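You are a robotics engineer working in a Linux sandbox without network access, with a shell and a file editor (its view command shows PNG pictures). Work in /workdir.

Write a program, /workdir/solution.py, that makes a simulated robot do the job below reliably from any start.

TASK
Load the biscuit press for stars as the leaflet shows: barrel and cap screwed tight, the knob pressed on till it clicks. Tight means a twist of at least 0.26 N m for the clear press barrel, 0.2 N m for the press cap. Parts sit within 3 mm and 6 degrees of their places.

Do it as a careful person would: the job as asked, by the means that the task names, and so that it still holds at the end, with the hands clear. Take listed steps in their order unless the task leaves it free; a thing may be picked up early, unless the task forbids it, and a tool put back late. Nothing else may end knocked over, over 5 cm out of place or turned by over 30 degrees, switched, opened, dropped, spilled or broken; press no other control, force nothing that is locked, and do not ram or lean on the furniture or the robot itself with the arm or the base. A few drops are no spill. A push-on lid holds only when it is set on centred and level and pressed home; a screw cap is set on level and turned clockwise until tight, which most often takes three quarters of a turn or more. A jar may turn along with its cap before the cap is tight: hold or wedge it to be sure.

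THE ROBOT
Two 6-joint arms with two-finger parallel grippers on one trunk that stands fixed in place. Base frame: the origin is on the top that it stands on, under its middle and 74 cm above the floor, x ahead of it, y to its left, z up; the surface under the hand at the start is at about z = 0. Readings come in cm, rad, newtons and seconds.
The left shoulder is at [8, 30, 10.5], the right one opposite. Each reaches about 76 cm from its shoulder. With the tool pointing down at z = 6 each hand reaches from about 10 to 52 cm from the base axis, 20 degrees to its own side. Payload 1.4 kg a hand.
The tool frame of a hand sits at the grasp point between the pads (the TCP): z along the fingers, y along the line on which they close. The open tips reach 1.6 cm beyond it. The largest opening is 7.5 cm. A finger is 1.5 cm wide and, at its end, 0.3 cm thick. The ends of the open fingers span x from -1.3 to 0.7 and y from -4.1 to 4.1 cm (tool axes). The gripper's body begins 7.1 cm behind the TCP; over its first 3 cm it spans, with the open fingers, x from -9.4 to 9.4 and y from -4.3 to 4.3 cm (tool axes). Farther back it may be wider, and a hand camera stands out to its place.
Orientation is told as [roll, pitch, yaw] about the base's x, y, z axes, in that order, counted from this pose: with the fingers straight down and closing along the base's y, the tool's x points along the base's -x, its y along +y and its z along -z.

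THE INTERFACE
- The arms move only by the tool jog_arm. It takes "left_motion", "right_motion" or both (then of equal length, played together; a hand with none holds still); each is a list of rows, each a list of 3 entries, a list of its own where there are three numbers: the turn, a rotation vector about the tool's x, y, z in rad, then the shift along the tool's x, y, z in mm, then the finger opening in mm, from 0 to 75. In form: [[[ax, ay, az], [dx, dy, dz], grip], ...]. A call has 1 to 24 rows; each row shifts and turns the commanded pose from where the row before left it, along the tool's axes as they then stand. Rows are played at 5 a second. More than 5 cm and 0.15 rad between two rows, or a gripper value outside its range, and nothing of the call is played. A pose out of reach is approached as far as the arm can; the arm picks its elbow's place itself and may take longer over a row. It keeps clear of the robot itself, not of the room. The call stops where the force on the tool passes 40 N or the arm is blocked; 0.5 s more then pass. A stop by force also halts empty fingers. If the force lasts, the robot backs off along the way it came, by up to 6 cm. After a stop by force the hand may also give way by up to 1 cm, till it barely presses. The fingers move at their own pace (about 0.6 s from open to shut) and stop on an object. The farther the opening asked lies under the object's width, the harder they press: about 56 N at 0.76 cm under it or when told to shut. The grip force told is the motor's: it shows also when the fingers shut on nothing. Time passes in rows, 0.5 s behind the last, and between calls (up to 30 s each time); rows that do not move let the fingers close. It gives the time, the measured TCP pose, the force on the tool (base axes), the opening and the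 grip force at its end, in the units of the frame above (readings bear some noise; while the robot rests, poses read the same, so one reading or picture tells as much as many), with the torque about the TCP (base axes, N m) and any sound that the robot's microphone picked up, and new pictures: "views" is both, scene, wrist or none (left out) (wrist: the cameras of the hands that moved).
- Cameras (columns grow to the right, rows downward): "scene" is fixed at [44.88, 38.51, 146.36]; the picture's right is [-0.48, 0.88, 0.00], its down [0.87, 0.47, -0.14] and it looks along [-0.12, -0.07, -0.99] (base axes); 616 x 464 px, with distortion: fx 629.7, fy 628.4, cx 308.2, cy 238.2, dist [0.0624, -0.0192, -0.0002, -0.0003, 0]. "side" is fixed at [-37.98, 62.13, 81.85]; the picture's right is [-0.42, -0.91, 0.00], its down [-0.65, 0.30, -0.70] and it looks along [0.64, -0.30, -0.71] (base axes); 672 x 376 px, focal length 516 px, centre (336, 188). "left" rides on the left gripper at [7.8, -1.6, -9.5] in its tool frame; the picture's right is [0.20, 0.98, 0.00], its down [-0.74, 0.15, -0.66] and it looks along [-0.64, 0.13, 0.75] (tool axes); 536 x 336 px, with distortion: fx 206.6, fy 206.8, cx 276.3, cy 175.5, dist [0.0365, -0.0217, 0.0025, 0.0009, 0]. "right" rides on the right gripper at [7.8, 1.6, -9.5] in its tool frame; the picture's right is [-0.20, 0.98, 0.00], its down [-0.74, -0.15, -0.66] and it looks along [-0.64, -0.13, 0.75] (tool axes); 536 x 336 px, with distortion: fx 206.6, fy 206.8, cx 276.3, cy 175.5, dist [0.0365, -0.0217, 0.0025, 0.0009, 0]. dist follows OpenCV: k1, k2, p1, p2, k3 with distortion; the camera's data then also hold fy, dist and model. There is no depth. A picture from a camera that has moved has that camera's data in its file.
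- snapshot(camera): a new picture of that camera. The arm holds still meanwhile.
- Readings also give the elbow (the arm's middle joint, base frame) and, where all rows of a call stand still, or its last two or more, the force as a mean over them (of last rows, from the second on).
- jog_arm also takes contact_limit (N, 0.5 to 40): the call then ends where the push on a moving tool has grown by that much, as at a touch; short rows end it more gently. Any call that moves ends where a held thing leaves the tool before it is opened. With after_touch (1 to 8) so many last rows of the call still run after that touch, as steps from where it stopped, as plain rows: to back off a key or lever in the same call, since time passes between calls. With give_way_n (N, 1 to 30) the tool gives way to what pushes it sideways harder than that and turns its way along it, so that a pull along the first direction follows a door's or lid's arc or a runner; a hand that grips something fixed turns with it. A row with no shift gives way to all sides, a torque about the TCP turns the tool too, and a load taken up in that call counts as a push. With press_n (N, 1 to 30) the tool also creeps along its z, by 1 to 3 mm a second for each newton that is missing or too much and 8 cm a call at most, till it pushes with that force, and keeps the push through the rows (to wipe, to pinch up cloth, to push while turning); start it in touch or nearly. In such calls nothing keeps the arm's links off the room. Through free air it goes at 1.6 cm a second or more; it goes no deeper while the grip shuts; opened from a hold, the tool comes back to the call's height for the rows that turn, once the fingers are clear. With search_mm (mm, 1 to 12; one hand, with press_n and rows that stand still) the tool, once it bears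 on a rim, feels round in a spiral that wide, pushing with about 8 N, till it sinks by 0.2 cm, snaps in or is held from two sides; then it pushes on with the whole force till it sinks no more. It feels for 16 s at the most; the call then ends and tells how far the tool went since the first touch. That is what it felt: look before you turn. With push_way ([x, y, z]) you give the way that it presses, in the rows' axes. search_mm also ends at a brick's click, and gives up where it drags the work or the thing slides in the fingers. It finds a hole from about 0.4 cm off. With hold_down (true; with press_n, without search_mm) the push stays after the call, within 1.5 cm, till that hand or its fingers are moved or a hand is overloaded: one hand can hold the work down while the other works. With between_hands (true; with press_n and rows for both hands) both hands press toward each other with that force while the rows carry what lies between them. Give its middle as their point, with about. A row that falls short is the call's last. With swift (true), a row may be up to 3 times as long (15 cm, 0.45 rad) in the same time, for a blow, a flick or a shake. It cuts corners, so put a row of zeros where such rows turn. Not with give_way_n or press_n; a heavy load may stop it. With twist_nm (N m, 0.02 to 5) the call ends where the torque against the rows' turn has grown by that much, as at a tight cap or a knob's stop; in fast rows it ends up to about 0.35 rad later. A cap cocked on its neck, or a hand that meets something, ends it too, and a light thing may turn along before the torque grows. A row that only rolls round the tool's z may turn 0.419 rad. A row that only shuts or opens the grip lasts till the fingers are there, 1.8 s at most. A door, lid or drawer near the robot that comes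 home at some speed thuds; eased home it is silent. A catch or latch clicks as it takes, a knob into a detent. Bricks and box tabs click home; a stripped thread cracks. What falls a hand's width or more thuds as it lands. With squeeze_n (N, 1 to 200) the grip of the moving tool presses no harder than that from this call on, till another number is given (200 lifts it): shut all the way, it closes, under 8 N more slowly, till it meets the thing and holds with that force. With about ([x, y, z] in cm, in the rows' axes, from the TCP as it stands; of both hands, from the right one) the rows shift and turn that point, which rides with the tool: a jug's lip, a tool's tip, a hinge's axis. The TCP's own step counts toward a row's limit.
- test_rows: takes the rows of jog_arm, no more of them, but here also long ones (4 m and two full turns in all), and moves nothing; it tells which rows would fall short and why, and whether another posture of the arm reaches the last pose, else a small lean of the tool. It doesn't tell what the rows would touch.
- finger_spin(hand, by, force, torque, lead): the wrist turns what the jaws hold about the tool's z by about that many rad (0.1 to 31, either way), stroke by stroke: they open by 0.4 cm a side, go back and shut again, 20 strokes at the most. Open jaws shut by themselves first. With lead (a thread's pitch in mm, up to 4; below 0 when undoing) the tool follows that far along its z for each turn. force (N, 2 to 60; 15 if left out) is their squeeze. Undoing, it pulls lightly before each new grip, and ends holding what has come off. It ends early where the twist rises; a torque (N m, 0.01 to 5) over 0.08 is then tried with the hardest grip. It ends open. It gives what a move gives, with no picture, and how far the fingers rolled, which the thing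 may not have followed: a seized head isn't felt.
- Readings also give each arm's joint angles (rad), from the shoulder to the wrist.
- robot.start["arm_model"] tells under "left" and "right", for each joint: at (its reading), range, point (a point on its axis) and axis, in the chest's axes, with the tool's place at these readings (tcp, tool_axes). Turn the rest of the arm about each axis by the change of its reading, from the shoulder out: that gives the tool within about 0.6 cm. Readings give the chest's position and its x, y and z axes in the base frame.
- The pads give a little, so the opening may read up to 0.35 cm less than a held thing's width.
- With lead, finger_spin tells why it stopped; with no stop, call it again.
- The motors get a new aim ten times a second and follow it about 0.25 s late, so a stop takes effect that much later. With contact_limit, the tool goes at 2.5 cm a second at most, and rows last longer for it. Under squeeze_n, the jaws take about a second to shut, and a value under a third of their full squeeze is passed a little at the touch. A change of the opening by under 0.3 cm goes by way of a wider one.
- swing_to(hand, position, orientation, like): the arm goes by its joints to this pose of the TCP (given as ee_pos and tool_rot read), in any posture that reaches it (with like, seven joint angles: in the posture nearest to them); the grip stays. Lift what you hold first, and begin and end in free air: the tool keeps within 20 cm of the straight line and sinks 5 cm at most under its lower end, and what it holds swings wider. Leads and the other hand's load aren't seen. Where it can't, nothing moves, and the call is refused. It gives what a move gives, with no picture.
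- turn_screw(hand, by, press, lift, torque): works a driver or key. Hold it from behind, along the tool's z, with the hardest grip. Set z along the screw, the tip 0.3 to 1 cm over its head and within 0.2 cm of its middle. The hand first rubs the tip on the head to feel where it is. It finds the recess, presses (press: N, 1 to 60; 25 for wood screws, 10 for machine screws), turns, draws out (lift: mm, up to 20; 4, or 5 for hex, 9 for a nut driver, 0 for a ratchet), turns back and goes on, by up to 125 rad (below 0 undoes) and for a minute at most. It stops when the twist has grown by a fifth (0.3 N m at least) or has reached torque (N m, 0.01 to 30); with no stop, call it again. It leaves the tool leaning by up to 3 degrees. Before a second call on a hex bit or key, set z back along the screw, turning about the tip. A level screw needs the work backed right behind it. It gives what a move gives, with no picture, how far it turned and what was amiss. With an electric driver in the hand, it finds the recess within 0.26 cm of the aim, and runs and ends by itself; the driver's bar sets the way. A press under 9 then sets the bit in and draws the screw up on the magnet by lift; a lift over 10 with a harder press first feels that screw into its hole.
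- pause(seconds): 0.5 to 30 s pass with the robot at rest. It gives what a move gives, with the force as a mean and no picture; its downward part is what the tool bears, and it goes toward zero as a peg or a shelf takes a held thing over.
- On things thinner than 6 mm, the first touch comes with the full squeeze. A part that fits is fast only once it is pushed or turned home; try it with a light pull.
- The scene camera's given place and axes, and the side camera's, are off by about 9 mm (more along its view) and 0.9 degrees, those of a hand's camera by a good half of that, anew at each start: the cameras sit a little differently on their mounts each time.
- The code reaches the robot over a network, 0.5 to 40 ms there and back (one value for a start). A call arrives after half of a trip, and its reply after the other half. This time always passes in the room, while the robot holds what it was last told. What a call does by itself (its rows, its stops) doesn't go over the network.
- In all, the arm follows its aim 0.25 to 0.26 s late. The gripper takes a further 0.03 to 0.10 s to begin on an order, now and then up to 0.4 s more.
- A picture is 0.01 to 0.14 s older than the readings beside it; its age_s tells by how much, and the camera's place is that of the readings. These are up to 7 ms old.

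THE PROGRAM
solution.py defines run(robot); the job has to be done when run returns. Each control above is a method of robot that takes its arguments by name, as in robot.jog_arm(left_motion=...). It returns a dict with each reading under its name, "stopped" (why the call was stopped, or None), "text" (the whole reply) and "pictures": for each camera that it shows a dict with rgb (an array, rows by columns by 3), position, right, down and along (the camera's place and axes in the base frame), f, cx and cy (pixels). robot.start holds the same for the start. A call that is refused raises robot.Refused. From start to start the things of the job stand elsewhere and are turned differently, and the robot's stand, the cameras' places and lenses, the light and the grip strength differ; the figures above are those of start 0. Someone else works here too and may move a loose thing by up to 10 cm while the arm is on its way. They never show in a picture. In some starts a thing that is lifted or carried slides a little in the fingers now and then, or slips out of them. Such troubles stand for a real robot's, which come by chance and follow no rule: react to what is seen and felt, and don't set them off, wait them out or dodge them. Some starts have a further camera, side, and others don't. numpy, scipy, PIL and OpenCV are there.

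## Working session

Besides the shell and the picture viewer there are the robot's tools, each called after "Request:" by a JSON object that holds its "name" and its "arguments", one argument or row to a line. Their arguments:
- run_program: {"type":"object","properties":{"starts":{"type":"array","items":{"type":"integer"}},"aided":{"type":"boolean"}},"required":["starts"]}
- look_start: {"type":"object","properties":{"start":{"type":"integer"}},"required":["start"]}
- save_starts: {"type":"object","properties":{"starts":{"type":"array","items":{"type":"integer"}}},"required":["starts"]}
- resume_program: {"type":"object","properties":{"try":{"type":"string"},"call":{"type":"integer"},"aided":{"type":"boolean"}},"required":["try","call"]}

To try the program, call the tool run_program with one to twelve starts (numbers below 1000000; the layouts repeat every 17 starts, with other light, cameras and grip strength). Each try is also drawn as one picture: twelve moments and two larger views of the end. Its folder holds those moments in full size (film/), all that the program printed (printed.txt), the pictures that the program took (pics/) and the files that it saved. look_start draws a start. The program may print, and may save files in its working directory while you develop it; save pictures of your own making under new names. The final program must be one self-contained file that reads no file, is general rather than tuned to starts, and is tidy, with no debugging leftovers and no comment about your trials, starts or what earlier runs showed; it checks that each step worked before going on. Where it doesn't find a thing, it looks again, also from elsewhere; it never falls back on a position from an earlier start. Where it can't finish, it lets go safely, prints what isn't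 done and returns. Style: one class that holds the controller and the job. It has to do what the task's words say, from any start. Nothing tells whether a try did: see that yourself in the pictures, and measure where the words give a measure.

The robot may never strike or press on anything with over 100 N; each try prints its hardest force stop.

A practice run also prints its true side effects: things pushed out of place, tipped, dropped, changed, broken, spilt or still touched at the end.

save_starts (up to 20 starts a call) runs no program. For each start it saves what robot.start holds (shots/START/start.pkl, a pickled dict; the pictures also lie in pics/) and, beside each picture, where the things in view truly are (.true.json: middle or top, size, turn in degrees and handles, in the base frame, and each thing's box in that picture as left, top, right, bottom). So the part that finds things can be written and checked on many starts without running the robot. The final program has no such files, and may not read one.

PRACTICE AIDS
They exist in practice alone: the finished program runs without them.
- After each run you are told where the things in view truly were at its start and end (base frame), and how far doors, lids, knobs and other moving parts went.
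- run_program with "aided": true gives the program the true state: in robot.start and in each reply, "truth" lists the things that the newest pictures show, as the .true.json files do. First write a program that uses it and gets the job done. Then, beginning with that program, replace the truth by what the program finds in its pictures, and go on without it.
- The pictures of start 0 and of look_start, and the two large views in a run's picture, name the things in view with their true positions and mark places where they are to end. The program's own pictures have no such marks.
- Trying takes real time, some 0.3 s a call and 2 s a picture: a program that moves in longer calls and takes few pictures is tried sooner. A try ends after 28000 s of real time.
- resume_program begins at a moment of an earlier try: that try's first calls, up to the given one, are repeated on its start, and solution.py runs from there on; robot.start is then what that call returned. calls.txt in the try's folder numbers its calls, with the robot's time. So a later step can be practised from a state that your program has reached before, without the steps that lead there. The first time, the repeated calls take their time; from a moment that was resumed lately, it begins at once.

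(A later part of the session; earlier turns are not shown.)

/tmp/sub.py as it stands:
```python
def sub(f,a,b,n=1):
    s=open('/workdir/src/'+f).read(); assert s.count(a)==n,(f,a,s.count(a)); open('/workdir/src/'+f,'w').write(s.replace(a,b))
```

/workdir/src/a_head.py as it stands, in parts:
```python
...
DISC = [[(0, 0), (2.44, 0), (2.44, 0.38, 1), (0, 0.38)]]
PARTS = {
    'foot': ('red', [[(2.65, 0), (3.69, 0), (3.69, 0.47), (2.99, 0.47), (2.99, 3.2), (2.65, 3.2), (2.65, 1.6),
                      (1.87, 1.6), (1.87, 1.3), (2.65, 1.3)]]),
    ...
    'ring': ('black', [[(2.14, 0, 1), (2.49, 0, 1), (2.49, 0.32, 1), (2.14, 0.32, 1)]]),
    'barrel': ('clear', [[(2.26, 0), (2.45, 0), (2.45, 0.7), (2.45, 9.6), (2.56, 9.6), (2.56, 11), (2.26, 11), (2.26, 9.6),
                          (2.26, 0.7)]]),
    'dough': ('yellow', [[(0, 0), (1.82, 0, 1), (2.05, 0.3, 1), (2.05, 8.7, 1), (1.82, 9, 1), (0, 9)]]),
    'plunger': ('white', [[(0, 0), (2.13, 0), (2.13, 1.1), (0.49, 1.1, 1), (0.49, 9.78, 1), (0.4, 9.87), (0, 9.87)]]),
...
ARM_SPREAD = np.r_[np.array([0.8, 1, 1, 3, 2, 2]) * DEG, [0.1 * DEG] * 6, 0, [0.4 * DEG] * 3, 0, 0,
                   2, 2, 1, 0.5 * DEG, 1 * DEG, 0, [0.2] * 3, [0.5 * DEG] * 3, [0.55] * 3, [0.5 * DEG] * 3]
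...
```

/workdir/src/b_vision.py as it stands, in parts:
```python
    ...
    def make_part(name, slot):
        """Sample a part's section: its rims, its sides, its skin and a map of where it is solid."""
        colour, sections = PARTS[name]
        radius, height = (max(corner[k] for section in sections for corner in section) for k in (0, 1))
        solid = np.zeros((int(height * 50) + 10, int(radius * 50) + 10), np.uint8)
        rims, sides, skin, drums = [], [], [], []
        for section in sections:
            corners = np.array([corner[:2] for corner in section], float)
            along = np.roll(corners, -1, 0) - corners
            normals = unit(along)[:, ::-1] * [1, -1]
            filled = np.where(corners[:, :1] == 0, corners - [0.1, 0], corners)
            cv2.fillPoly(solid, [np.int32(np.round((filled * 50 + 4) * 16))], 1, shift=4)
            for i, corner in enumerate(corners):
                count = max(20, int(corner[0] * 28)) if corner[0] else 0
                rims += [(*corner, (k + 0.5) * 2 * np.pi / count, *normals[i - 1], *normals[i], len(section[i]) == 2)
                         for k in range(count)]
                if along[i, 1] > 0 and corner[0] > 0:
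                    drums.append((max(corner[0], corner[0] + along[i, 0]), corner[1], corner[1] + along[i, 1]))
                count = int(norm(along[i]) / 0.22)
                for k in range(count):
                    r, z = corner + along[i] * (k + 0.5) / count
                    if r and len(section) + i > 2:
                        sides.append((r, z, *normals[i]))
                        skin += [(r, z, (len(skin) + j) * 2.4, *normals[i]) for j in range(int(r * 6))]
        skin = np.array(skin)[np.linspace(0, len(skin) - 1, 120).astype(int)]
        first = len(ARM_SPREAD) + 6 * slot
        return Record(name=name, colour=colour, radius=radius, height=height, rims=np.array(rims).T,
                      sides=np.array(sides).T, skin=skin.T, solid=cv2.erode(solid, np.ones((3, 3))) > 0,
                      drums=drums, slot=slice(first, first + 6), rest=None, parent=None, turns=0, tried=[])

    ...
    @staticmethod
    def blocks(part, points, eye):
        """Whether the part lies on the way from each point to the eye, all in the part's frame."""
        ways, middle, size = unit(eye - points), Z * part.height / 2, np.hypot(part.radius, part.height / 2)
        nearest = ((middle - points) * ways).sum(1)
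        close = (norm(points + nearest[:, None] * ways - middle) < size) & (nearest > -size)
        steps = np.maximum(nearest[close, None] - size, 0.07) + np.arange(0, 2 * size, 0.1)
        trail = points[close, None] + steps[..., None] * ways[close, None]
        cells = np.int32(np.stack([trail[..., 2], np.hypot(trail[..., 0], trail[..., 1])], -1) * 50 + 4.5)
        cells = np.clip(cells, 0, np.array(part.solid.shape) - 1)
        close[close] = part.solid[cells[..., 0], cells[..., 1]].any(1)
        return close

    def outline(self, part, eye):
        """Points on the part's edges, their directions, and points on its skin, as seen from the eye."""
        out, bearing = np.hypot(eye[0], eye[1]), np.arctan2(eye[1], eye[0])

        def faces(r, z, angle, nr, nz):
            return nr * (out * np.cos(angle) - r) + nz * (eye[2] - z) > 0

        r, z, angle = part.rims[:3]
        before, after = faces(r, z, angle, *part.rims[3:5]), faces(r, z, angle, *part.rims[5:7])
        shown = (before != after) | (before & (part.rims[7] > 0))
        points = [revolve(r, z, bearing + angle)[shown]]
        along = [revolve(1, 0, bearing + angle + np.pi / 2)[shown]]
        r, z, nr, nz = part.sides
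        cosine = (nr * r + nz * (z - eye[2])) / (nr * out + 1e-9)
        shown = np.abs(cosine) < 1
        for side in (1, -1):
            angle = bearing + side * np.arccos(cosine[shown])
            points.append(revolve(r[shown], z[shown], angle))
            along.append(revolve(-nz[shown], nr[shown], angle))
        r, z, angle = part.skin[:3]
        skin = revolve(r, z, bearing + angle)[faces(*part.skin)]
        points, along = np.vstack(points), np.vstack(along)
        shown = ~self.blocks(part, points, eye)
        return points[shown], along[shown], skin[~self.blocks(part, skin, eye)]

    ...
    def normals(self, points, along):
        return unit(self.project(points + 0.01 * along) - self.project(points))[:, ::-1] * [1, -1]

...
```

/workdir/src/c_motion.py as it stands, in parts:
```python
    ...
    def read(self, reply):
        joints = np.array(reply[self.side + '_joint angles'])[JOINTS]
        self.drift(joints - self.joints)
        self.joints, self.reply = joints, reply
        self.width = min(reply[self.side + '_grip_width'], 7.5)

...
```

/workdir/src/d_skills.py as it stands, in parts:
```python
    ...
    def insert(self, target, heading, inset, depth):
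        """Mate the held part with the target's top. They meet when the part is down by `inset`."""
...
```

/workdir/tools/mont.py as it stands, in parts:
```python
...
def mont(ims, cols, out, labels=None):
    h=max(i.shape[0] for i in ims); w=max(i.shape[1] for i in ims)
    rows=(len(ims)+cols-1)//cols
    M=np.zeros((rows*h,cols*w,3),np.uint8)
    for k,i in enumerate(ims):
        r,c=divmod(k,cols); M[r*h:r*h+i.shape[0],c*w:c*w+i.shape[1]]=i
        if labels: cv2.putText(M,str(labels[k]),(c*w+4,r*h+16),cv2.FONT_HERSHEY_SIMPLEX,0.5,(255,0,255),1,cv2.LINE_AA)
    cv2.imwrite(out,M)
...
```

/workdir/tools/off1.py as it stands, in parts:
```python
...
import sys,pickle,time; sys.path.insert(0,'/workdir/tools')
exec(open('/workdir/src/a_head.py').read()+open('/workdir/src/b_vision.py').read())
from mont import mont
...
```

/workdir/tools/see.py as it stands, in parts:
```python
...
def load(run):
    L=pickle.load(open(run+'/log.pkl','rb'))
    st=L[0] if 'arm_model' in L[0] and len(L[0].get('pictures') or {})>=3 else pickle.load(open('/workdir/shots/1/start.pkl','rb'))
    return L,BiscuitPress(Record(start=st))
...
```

View /workdir/out/m1.png

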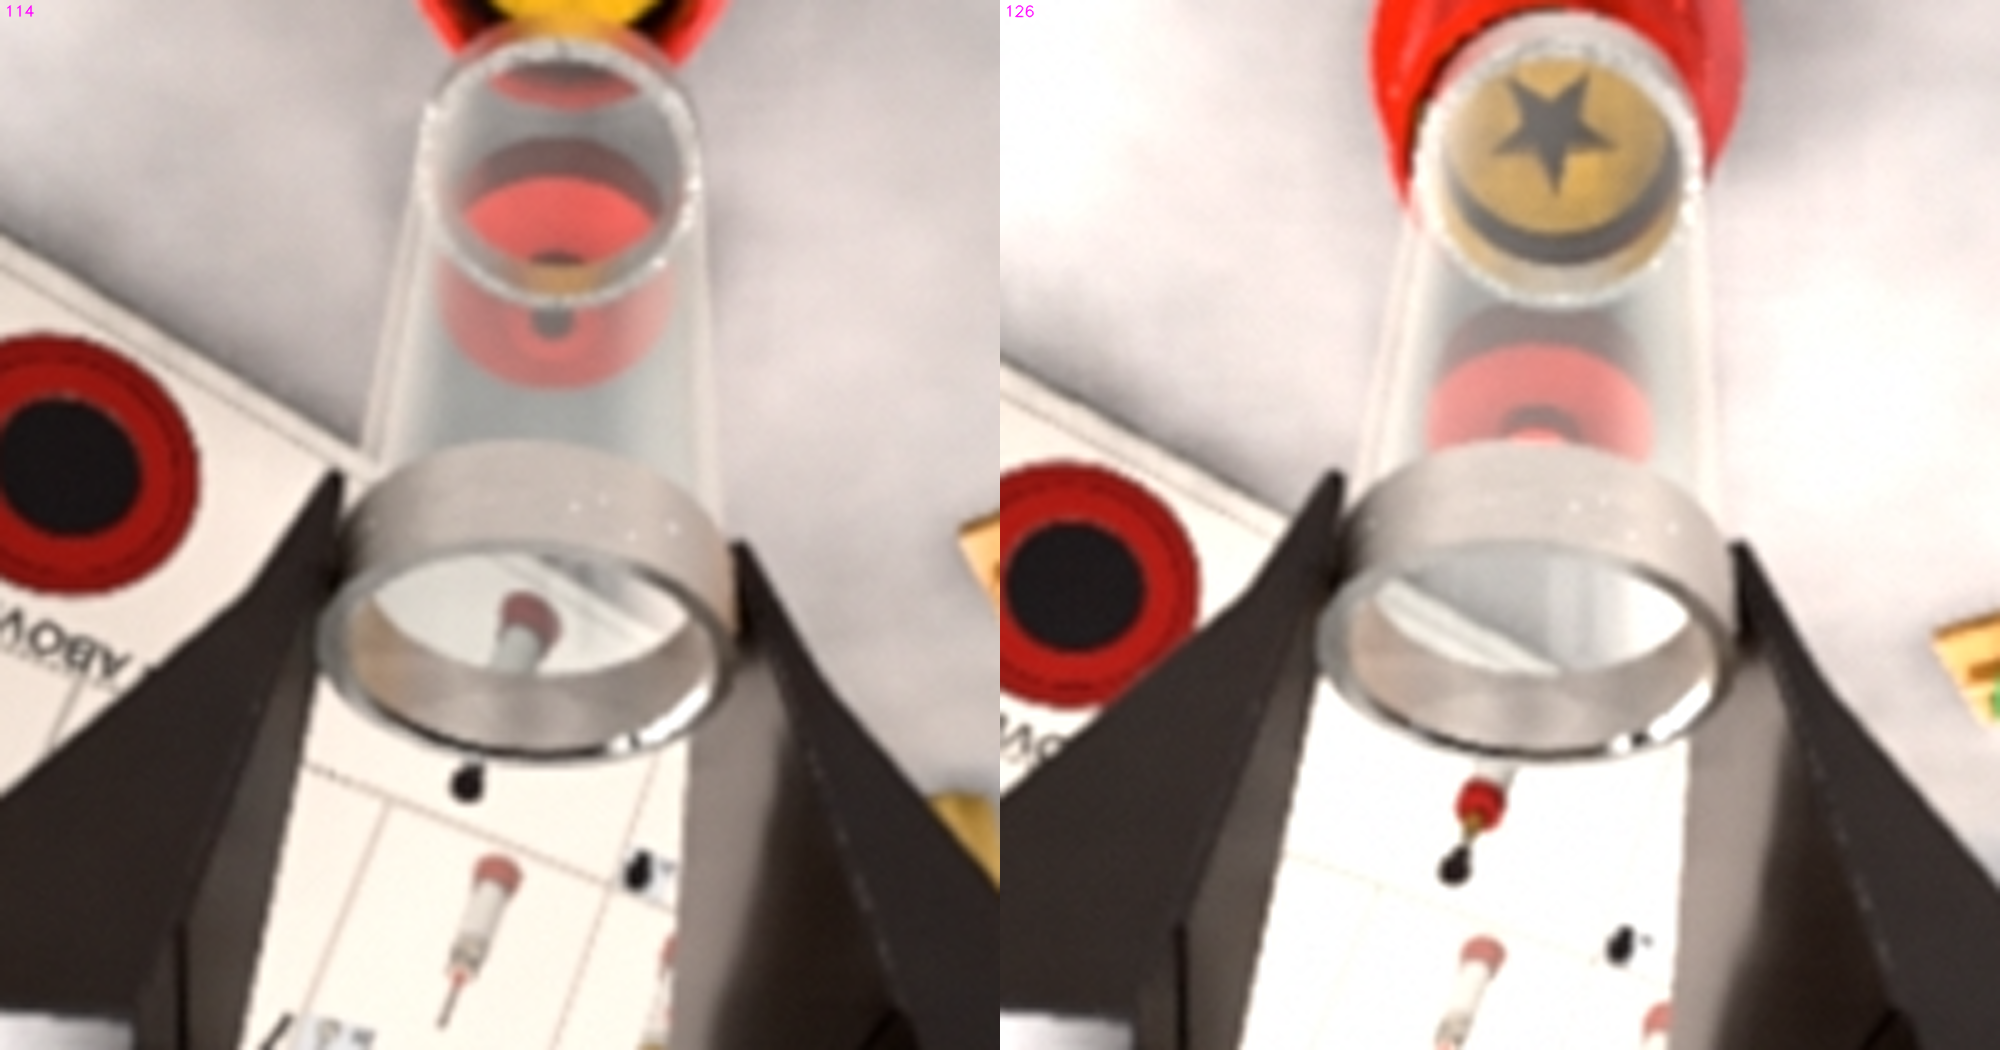

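View /workdir/out/m.png

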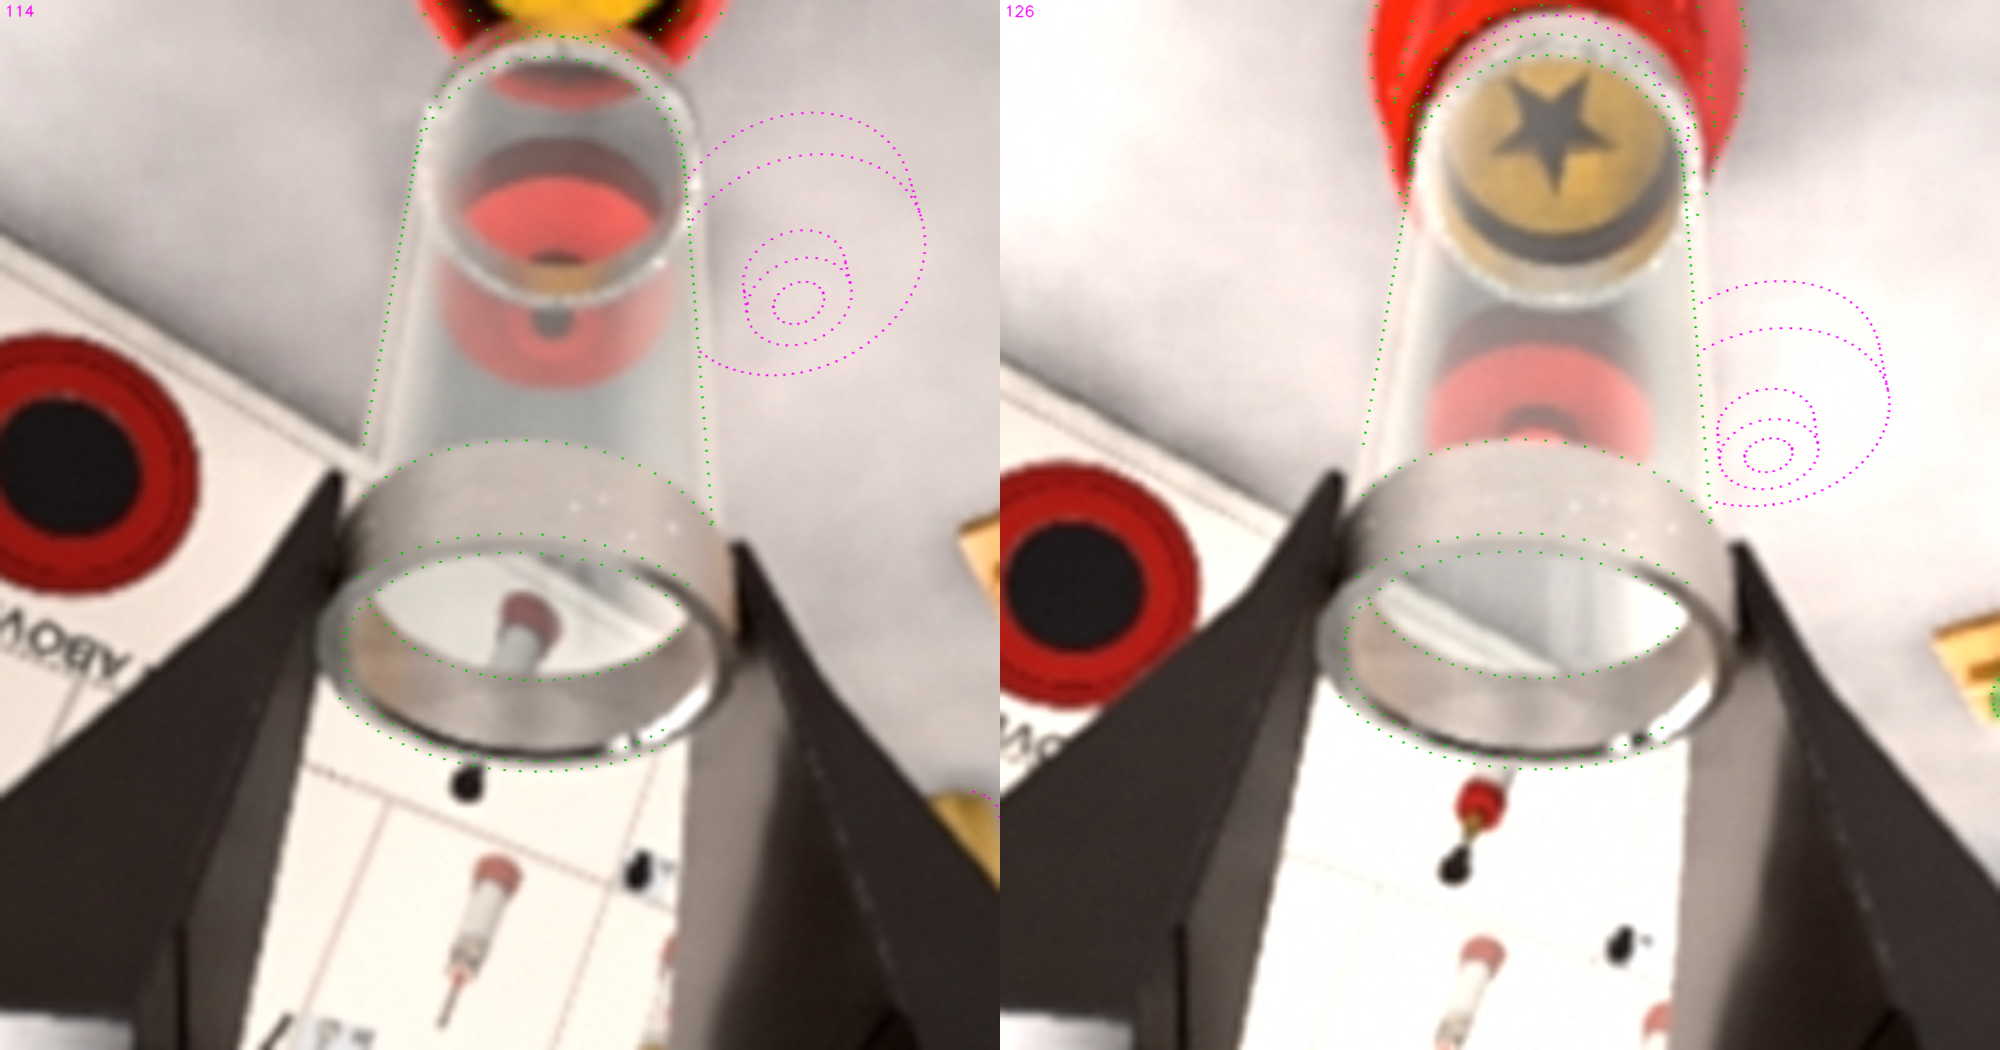

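```bash
cd /workdir; for s in 3 7; do grep -n "barr" runs/032_start$s/dev.txt | cut -c1-200 | sed -n 1,12p; done; cat tools/mont.py
cat > /tmp/v1.py <<'E'
import sys; sys.path.insert(0,'/workdir/tools')
from see import *
import glob
ims=[];lab=[]
for run in sorted(glob.glob('/workdir/runs/0[23]*')):
    try: L,B=load(run)
    except Exception as e: continue
    idx=[i for i,o in enumerate(L) if 'snap' in o and o['snap']['side']=='left' and 'left' in (o.get('pictures') or {}) and o['snap']['parts'].get('barrel',(0,0))[1]=='hand']
    if idx: print(run,len(idx),idx[:6])
E
python3 /tmp/v1.py
```

```text
9:[16] find barrel 0.53 [35.53 30.32  5.51] [35.5, 30.4, 5.5]
23:== barrel after call 79 t=131.6
24:[90] picked F=[-1 0 -2] w=5.01 | barr [35.3 30.4 7.8] t1 d[-0.01 -0.15 0.06] t0.2 ev0.49 | foot [30.0 12.9 1.6] t0 d[0.34 -0.25 -0.01] t0.0
25:[92] aside F=[-0 1 -2] w=5.01 | barr [32.3 10.9 11.0] t1 d[0.23 -0.10 0.08] t0.6 ev0.50 | foot [30.0 12.9 1.6] t0 d[0.37 -0.24 -0.01] t0.0 ev0.78
26:[106] lined F=[1 -1 -0] w=5.01 | barr [30.1 12.8 8.9] t1 d[0.17 -0.10 0.11] t1.2 ev0.52 | foot [30.0 12.9 1.6] t0 d[0.32 -0.21 -0.01] t0.0 ev0.68
27:[108] down 0.11 F=[-1 1 6] w=5.01 | barr [30.1 12.9 8.5] t0 d[0.15 -0.17 0.08] t0.3 ev0.50 | foot [30.1 12.9 1.6] t0 d[0.22 -0.21 -0.01] t0.0 ev0.67
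28:[110] stays 0.36 follows 0.54 F=[-2 0 -3] w=5.01 | barr [29.8 13.1 10.7] t1 d[0.16 -0.11 0.11] t0.5 ev0.50 | foot [29.8 13.2 3.8] t1 d[0.52 -0.51 -2.21] t0.0 ev0.67
29:[111] back F=[0 -0 2] w=5.01 | barr [29.9 13.0 8.5] t0 d[0.08 -0.12 0.05] t0.3 ev0.51 | foot [29.9 13.0 1.6] t0 d[0.17 -0.17 -0.01] t0.0 ev0.65
30:== barrel_on after call 111 t=163.1
37:== barrel_screwed after call 160 t=268.3
39:[165] lifted F=[-0 -0 -2] w=5.07 | barr [29.5 13.5 10.0] t1 d[0.28 -0.16 0.01] t0.7 ev0.57 | foot [29.4 13.6 3.7] t1 d[0.29 -0.24 0.05] t0.7 ev0.65
9:[16] find barrel 0.49 [25.76  3.13  5.5 ] [26.2, 3.1, 5.5]
25:== barrel after call 90 t=149.5
26:[96] picked F=[0 0 -2] w=5.05 | barr [26.2 3.2 7.8] t0 d[-0.26 -0.14 -0.10] t2.0 ev0.52 | foot [36.5 32.0 1.6] t0 d[0.28 0.11 -0.01] t0.0
27:[98] aside F=[-1 -0 -2] w=5.05 | barr [39.3 32.3 10.9] t3 d[0.46 0.04 -0.01] t0.7 ev0.44 | foot [36.5 32.0 1.6] t0 d[0.30 0.11 -0.01] t0.0 ev0.59
28:[103] lined F=[0 0 0] w=5.05 | barr [36.3 32.1 9.2] t1 d[0.49 0.01 0.02] t1.0 ev0.49 | foot [36.5 32.0 1.6] t0 d[0.26 0.09 -0.01] t0.0 ev0.66
29:[105] down 0.04 F=[2 -0 5] w=5.05 | barr [36.3 32.2 8.6] t1 d[0.47 0.03 0.05] t0.5 ev0.48 | foot [36.5 32.0 1.6] t0 d[0.26 0.09 -0.01] t0.0 ev0.56
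30:[107] stays 0.55 follows 0.34 F=[-1 0 -2] w=5.05 | barr [36.4 32.2 11.3] t1 d[0.49 0.07 -0.05] t1.1 ev0.48 | foot [36.5 32.0 1.6] t0 d[0.26 0.09 -0.01] t0.0 ev0.56
31:[112] lined F=[0 -0 -1] w=5.05 | barr [36.3 32.0 8.9] t1 d[0.47 0.08 -0.08] t0.6 ev0.51 | foot [36.5 32.0 1.6] t0 d[0.26 0.09 -0.01] t0.0 ev0.59
32:[114] down 0.06 F=[0 -0 6] w=5.05 | barr [36.3 32.0 8.6] t1 d[0.53 0.06 0.03] t0.5 ev0.52 | foot [36.5 32.0 1.6] t0 d[0.25 0.09 -0.01] t0.0 ev0.59
33:[116] stays 0.56 follows 0.36 F=[-1 -0 -3] w=5.05 | barr [36.6 32.0 11.1] t1 d[0.51 0.03 -0.04] t1.0 ev0.52 | foot [36.5 32.0 1.6] t0 d[0.25 0.09 -0.01] t0.0 ev0.59
34:[119] lined F=[2 -0 -0] w=5.05 | barr [36.3 32.0 9.1] t1 d[0.44 0.06 -0.03] t0.8 ev0.49 | foot [36.5 32.0 1.6] t0 d[0.25 0.09 -0.01] t0.0 ev0.61
35:[121] down 0.08 F=[1 -0 6] w=5.05 | barr [36.3 32.0 8.6] t2 d[0.48 0.11 0.02] t0.4 ev0.50 | foot [36.5 32.0 1.6] t0 d[0.25 0.09 -0.01] t0.0 ev0.58
import sys, cv2, numpy as np
def mont(ims, cols, out, labels=None):
    h=max(i.shape[0] for i in ims); w=max(i.shape[1] for i in ims)
    rows=(len(ims)+cols-1)//cols
    M=np.zeros((rows*h,cols*w,3),np.uint8)
    for k,i in enumerate(ims):
        r,c=divmod(k,cols); M[r*h:r*h+i.shape[0],c*w:c*w+i.shape[1]]=i
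        if labels: cv2.putText(M,str(labels[k]),(c*w+4,r*h+16),cv2.FONT_HERSHEY_SIMPLEX,0.5,(255,0,255),1,cv2.LINE_AA)
    cv2.imwrite(out,M)
if __name__=='__main__':
    out=sys.argv[1]; cols=int(sys.argv[2]); sc=float(sys.argv[3])
    ims=[cv2.resize(cv2.imread(f),None,fx=sc,fy=sc,interpolation=cv2.INTER_CUBIC if sc>1 else cv2.INTER_AREA) for f in sys.argv[4:]]
    mont(ims,cols,out,[f[-28:] for f in sys.argv[4:]])
/workdir/runs/022_start2 8 [82, 84, 85, 94, 99, 101]
/workdir/runs/022_start4 5 [96, 98, 99, 102, 104]
/workdir/runs/022_start8 5 [99, 101, 102, 105, 107]
/workdir/runs/024_start1 7 [95, 97, 98, 101, 109, 115]
/workdir/runs/024_start2 5 [87, 89, 90, 96, 98]
/workdir/runs/024_start4 5 [122, 124, 125, 132, 134]
/workdir/runs/024_start5 5 [99, 101, 102, 104, 106]
/workdir/runs/024_start8 5 [95, 97, 98, 101, 103]
/workdir/runs/027_start0 8 [101, 102, 105, 107, 108, 109]
/workdir/runs/027_start1 6 [92, 94, 95, 98, 100, 102]
/workdir/runs/027_start3 5 [89, 91, 92, 94, 96]
/workdir/runs/027_start7 187 [92, 94, 95, 97, 99, 101]
/workdir/runs/032_start1 17 [112, 114, 115, 123, 126, 128]
/workdir/runs/032_start3 7 [90, 92, 93, 99, 106, 108]
/workdir/runs/032_start7 52 [96, 98, 99, 103, 105, 108]
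```

```bash
cd /workdir; cat > /tmp/v1.py <<'E'
import sys; sys.path.insert(0,'/workdir/tools')
from see import *
import glob
ims=[];lab=[]
for run,i in [('022_start2',84),('022_start4',98),('022_start8',101),('024_start5',101),('032_start3',92),('032_start7',98),('032_start7',96),('032_start3',90),('022_start2',94),('022_start4',102),('022_start8',105),('032_start7',103)]:
    L=pickle.load(open('runs/'+run+'/log.pkl','rb'))
    rgb=L[i]['pictures']['left']['rgb']
    ims.append(cv2.resize(rgb[30:130,235:325,::-1],None,fx=5.5,fy=5.5,interpolation=cv2.INTER_CUBIC)); lab.append(f'{run} {i}')
mont(ims,4,'out/m.png',lab)
E
python3 /tmp/v1.py
```

```text
(no output)
```

View /workdir/out/m.png

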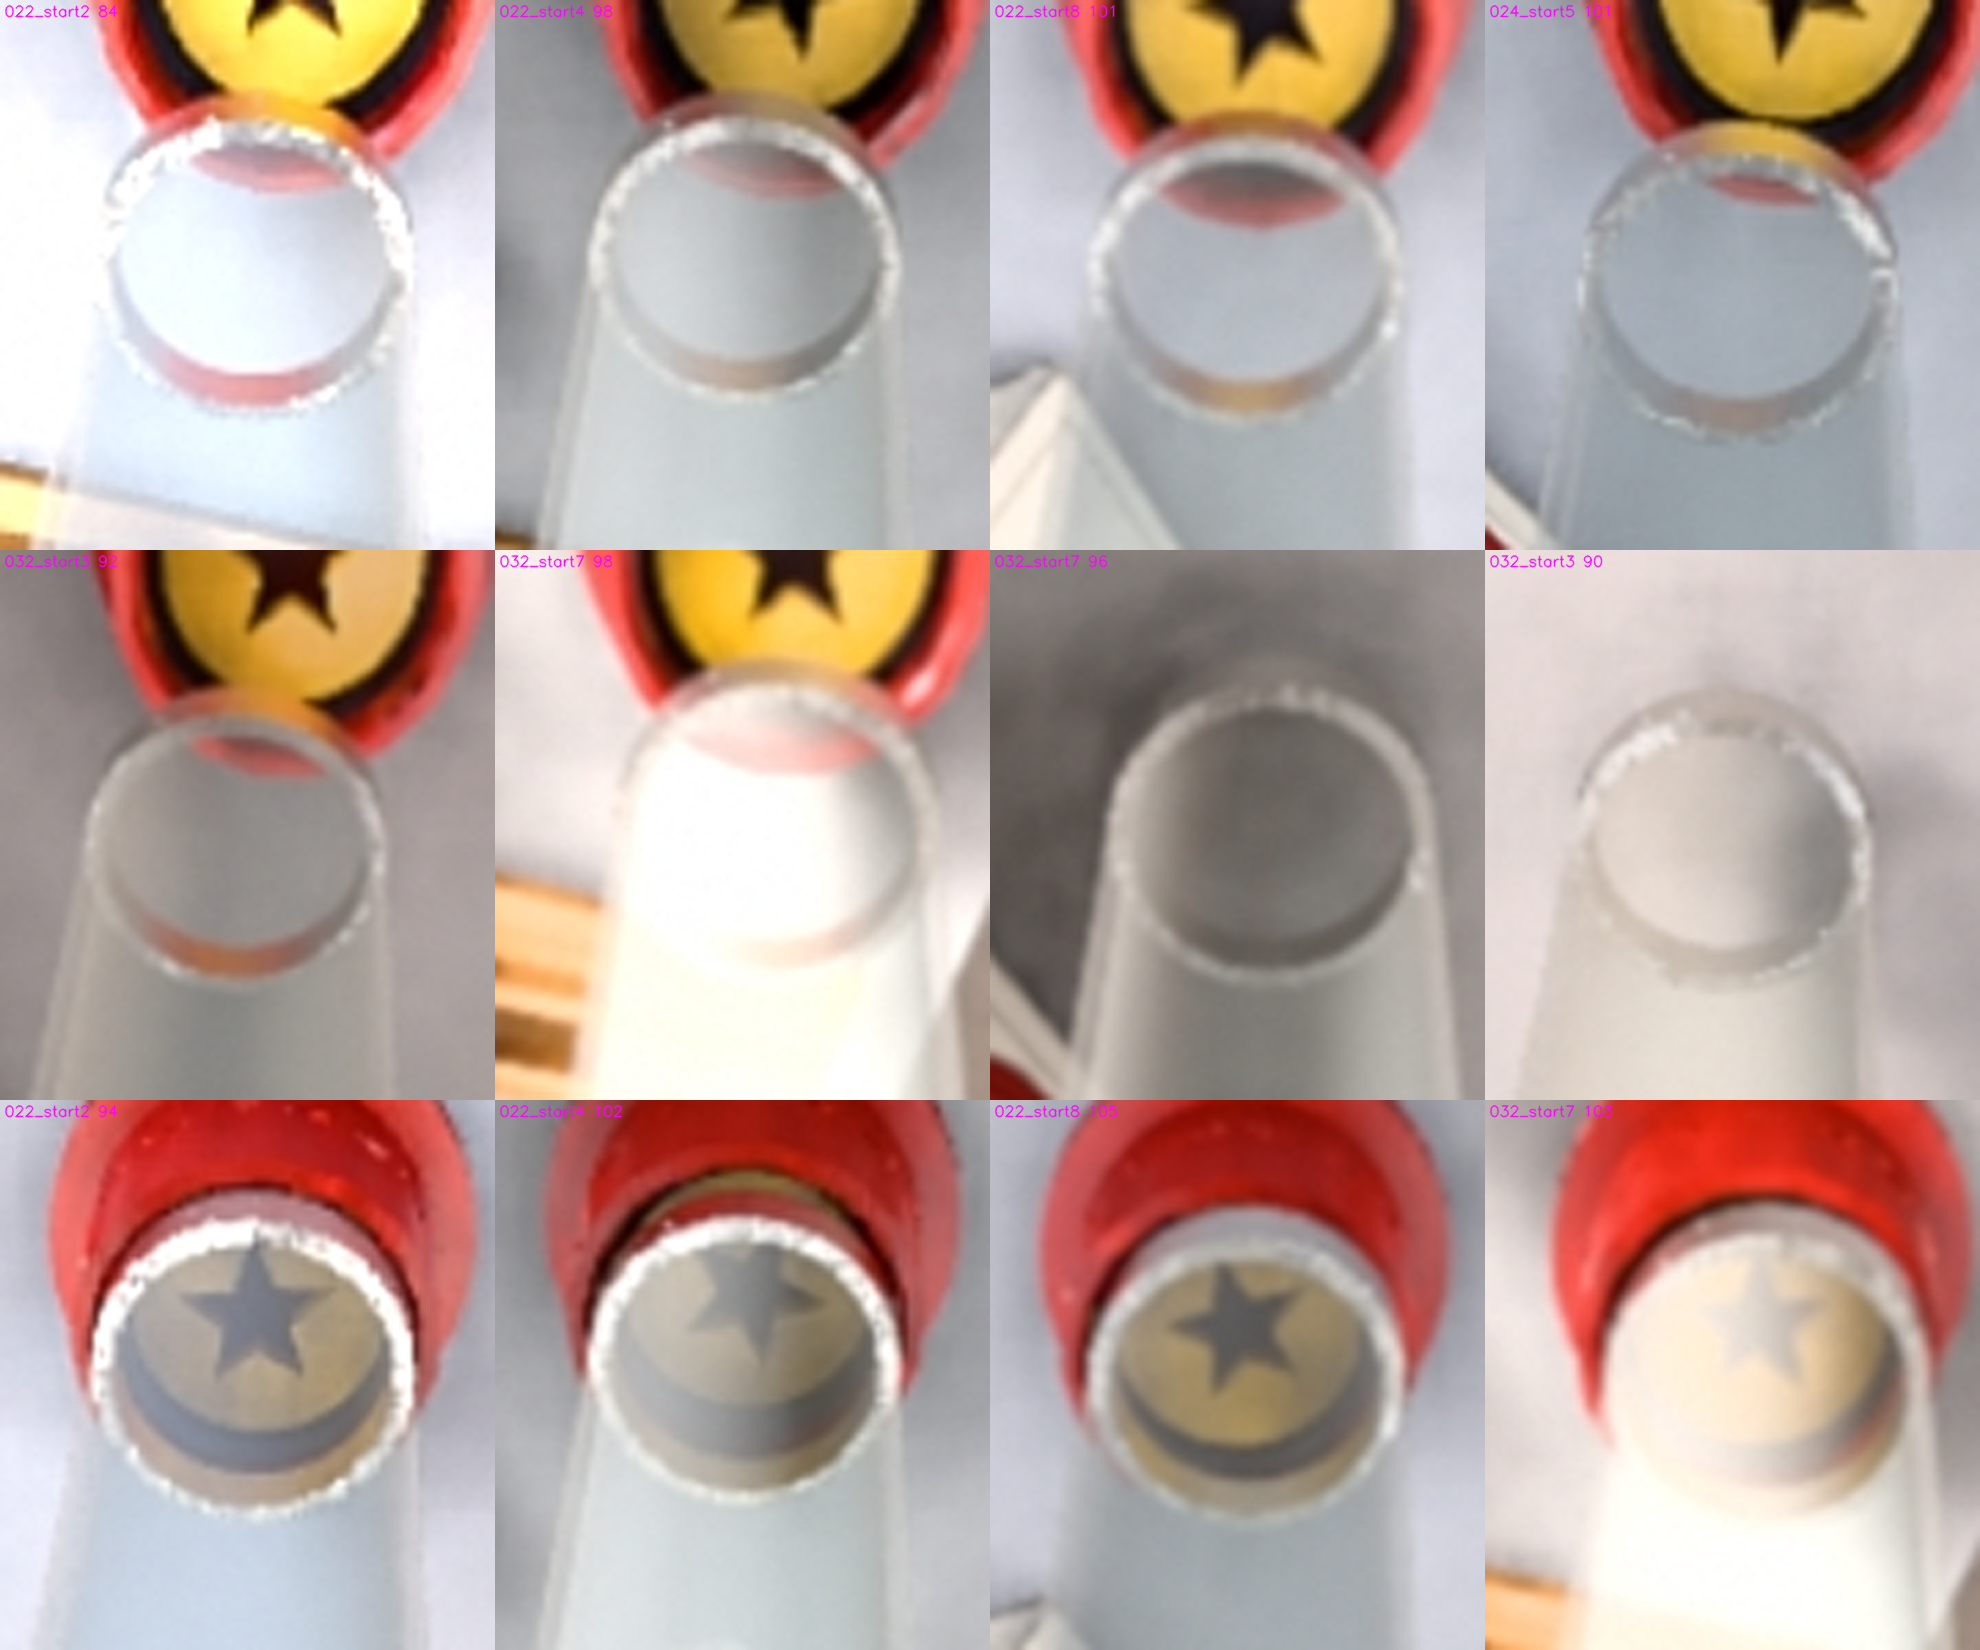

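```bash
cd /workdir; cp -r src /tmp/src_v4; cat /tmp/sub.py; cat > /tmp/e1.py <<'E'
exec(open('/tmp/sub.py').read())
sub('a_head.py',"""    'barrel': ('clear', [[(2.26, 0), (2.45, 0), (2.45, 0.7), (2.45, 9.6), (2.56, 9.6), (2.56, 11), (2.26, 11), (2.26, 9.6),
                          (2.26, 0.7)]]),
""","""    'barrel': ('clear', [[(2.2, 0), (2.45, 0), (2.45, 1), (2.2, 1)], GLASS, [(2.26, 9.6), (2.56, 9.6), (2.56, 11), (2.26, 11)]]),
""")
sub('a_head.py',"""PARTS = {
""","""GLASS = [(2.26, 1, 1), (2.45, 1, 1), (2.45, 9.6, 1), (2.26, 9.6, 1)]
PARTS = {
""")
sub('b_vision.py',"""        solid = np.zeros((int(height * 50) + 10, int(radius * 50) + 10), np.uint8)
""","""        solid, opaque = np.zeros((2, int(height * 50) + 10, int(radius * 50) + 10), np.uint8)
""")
sub('b_vision.py',"""            cv2.fillPoly(solid, [np.int32(np.round((filled * 50 + 4) * 16))], 1, shift=4)
            for i, corner in enumerate(corners):
                count = max(20, int(corner[0] * 28)) if corner[0] else 0
""","""            for image in [solid] if section is GLASS else [solid, opaque]:
                cv2.fillPoly(image, [np.int32(np.round((filled * 50 + 4) * 16))], 1, shift=4)
            for i, corner in enumerate(corners):
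                count = max(20, int(corner[0] * 28)) if corner[0] and section is not GLASS else 0
""")
sub('b_vision.py',"""                    if r and len(section) + i > 2:
""","""                    if r and (normals[i, 0] > 0.5 or section is not GLASS):
""")
sub('b_vision.py',"""        first = len(ARM_SPREAD) + 6 * slot
""","""        solid, opaque = (cv2.erode(image, np.ones((3, 3))) > 0 for image in (solid, opaque))
        first = len(ARM_SPREAD) + 6 * slot
""")
sub('b_vision.py',"""skin=skin.T, solid=cv2.erode(solid, np.ones((3, 3))) > 0,
""","""skin=skin.T, solid=solid, opaque=opaque,
""")
sub('b_vision.py',"""    def blocks(part, points, eye):
""","""    def blocks(part, points, eye, own=False):
""")
sub('b_vision.py',"""        \"\"\"Whether the part lies on the way from each point to the eye, all in the part's frame.\"\"\"
""","""        \"\"\"Whether the part lies on the way from each point to the eye, in its frame. Its own edges show through glass.\"\"\"
""")
sub('b_vision.py',"""        close[close] = part.solid[cells[..., 0], cells[..., 1]].any(1)
""","""        close[close] = (part.opaque if own else part.solid)[cells[..., 0], cells[..., 1]].any(1)
""")
sub('b_vision.py',"""        shown = ~self.blocks(part, points, eye)
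        return""","""        shown = ~self.blocks(part, points, eye, own=True)
        return""")
E
python3 /tmp/e1.py; python3 tools/see.py runs/032_start1 5 2 114,126 170,40,370,250
```

```text
def sub(f,a,b,n=1):
    s=open('/workdir/src/'+f).read(); assert s.count(a)==n,(f,a,s.count(a)); open('/workdir/src/'+f,'w').write(s.replace(a,b))
```

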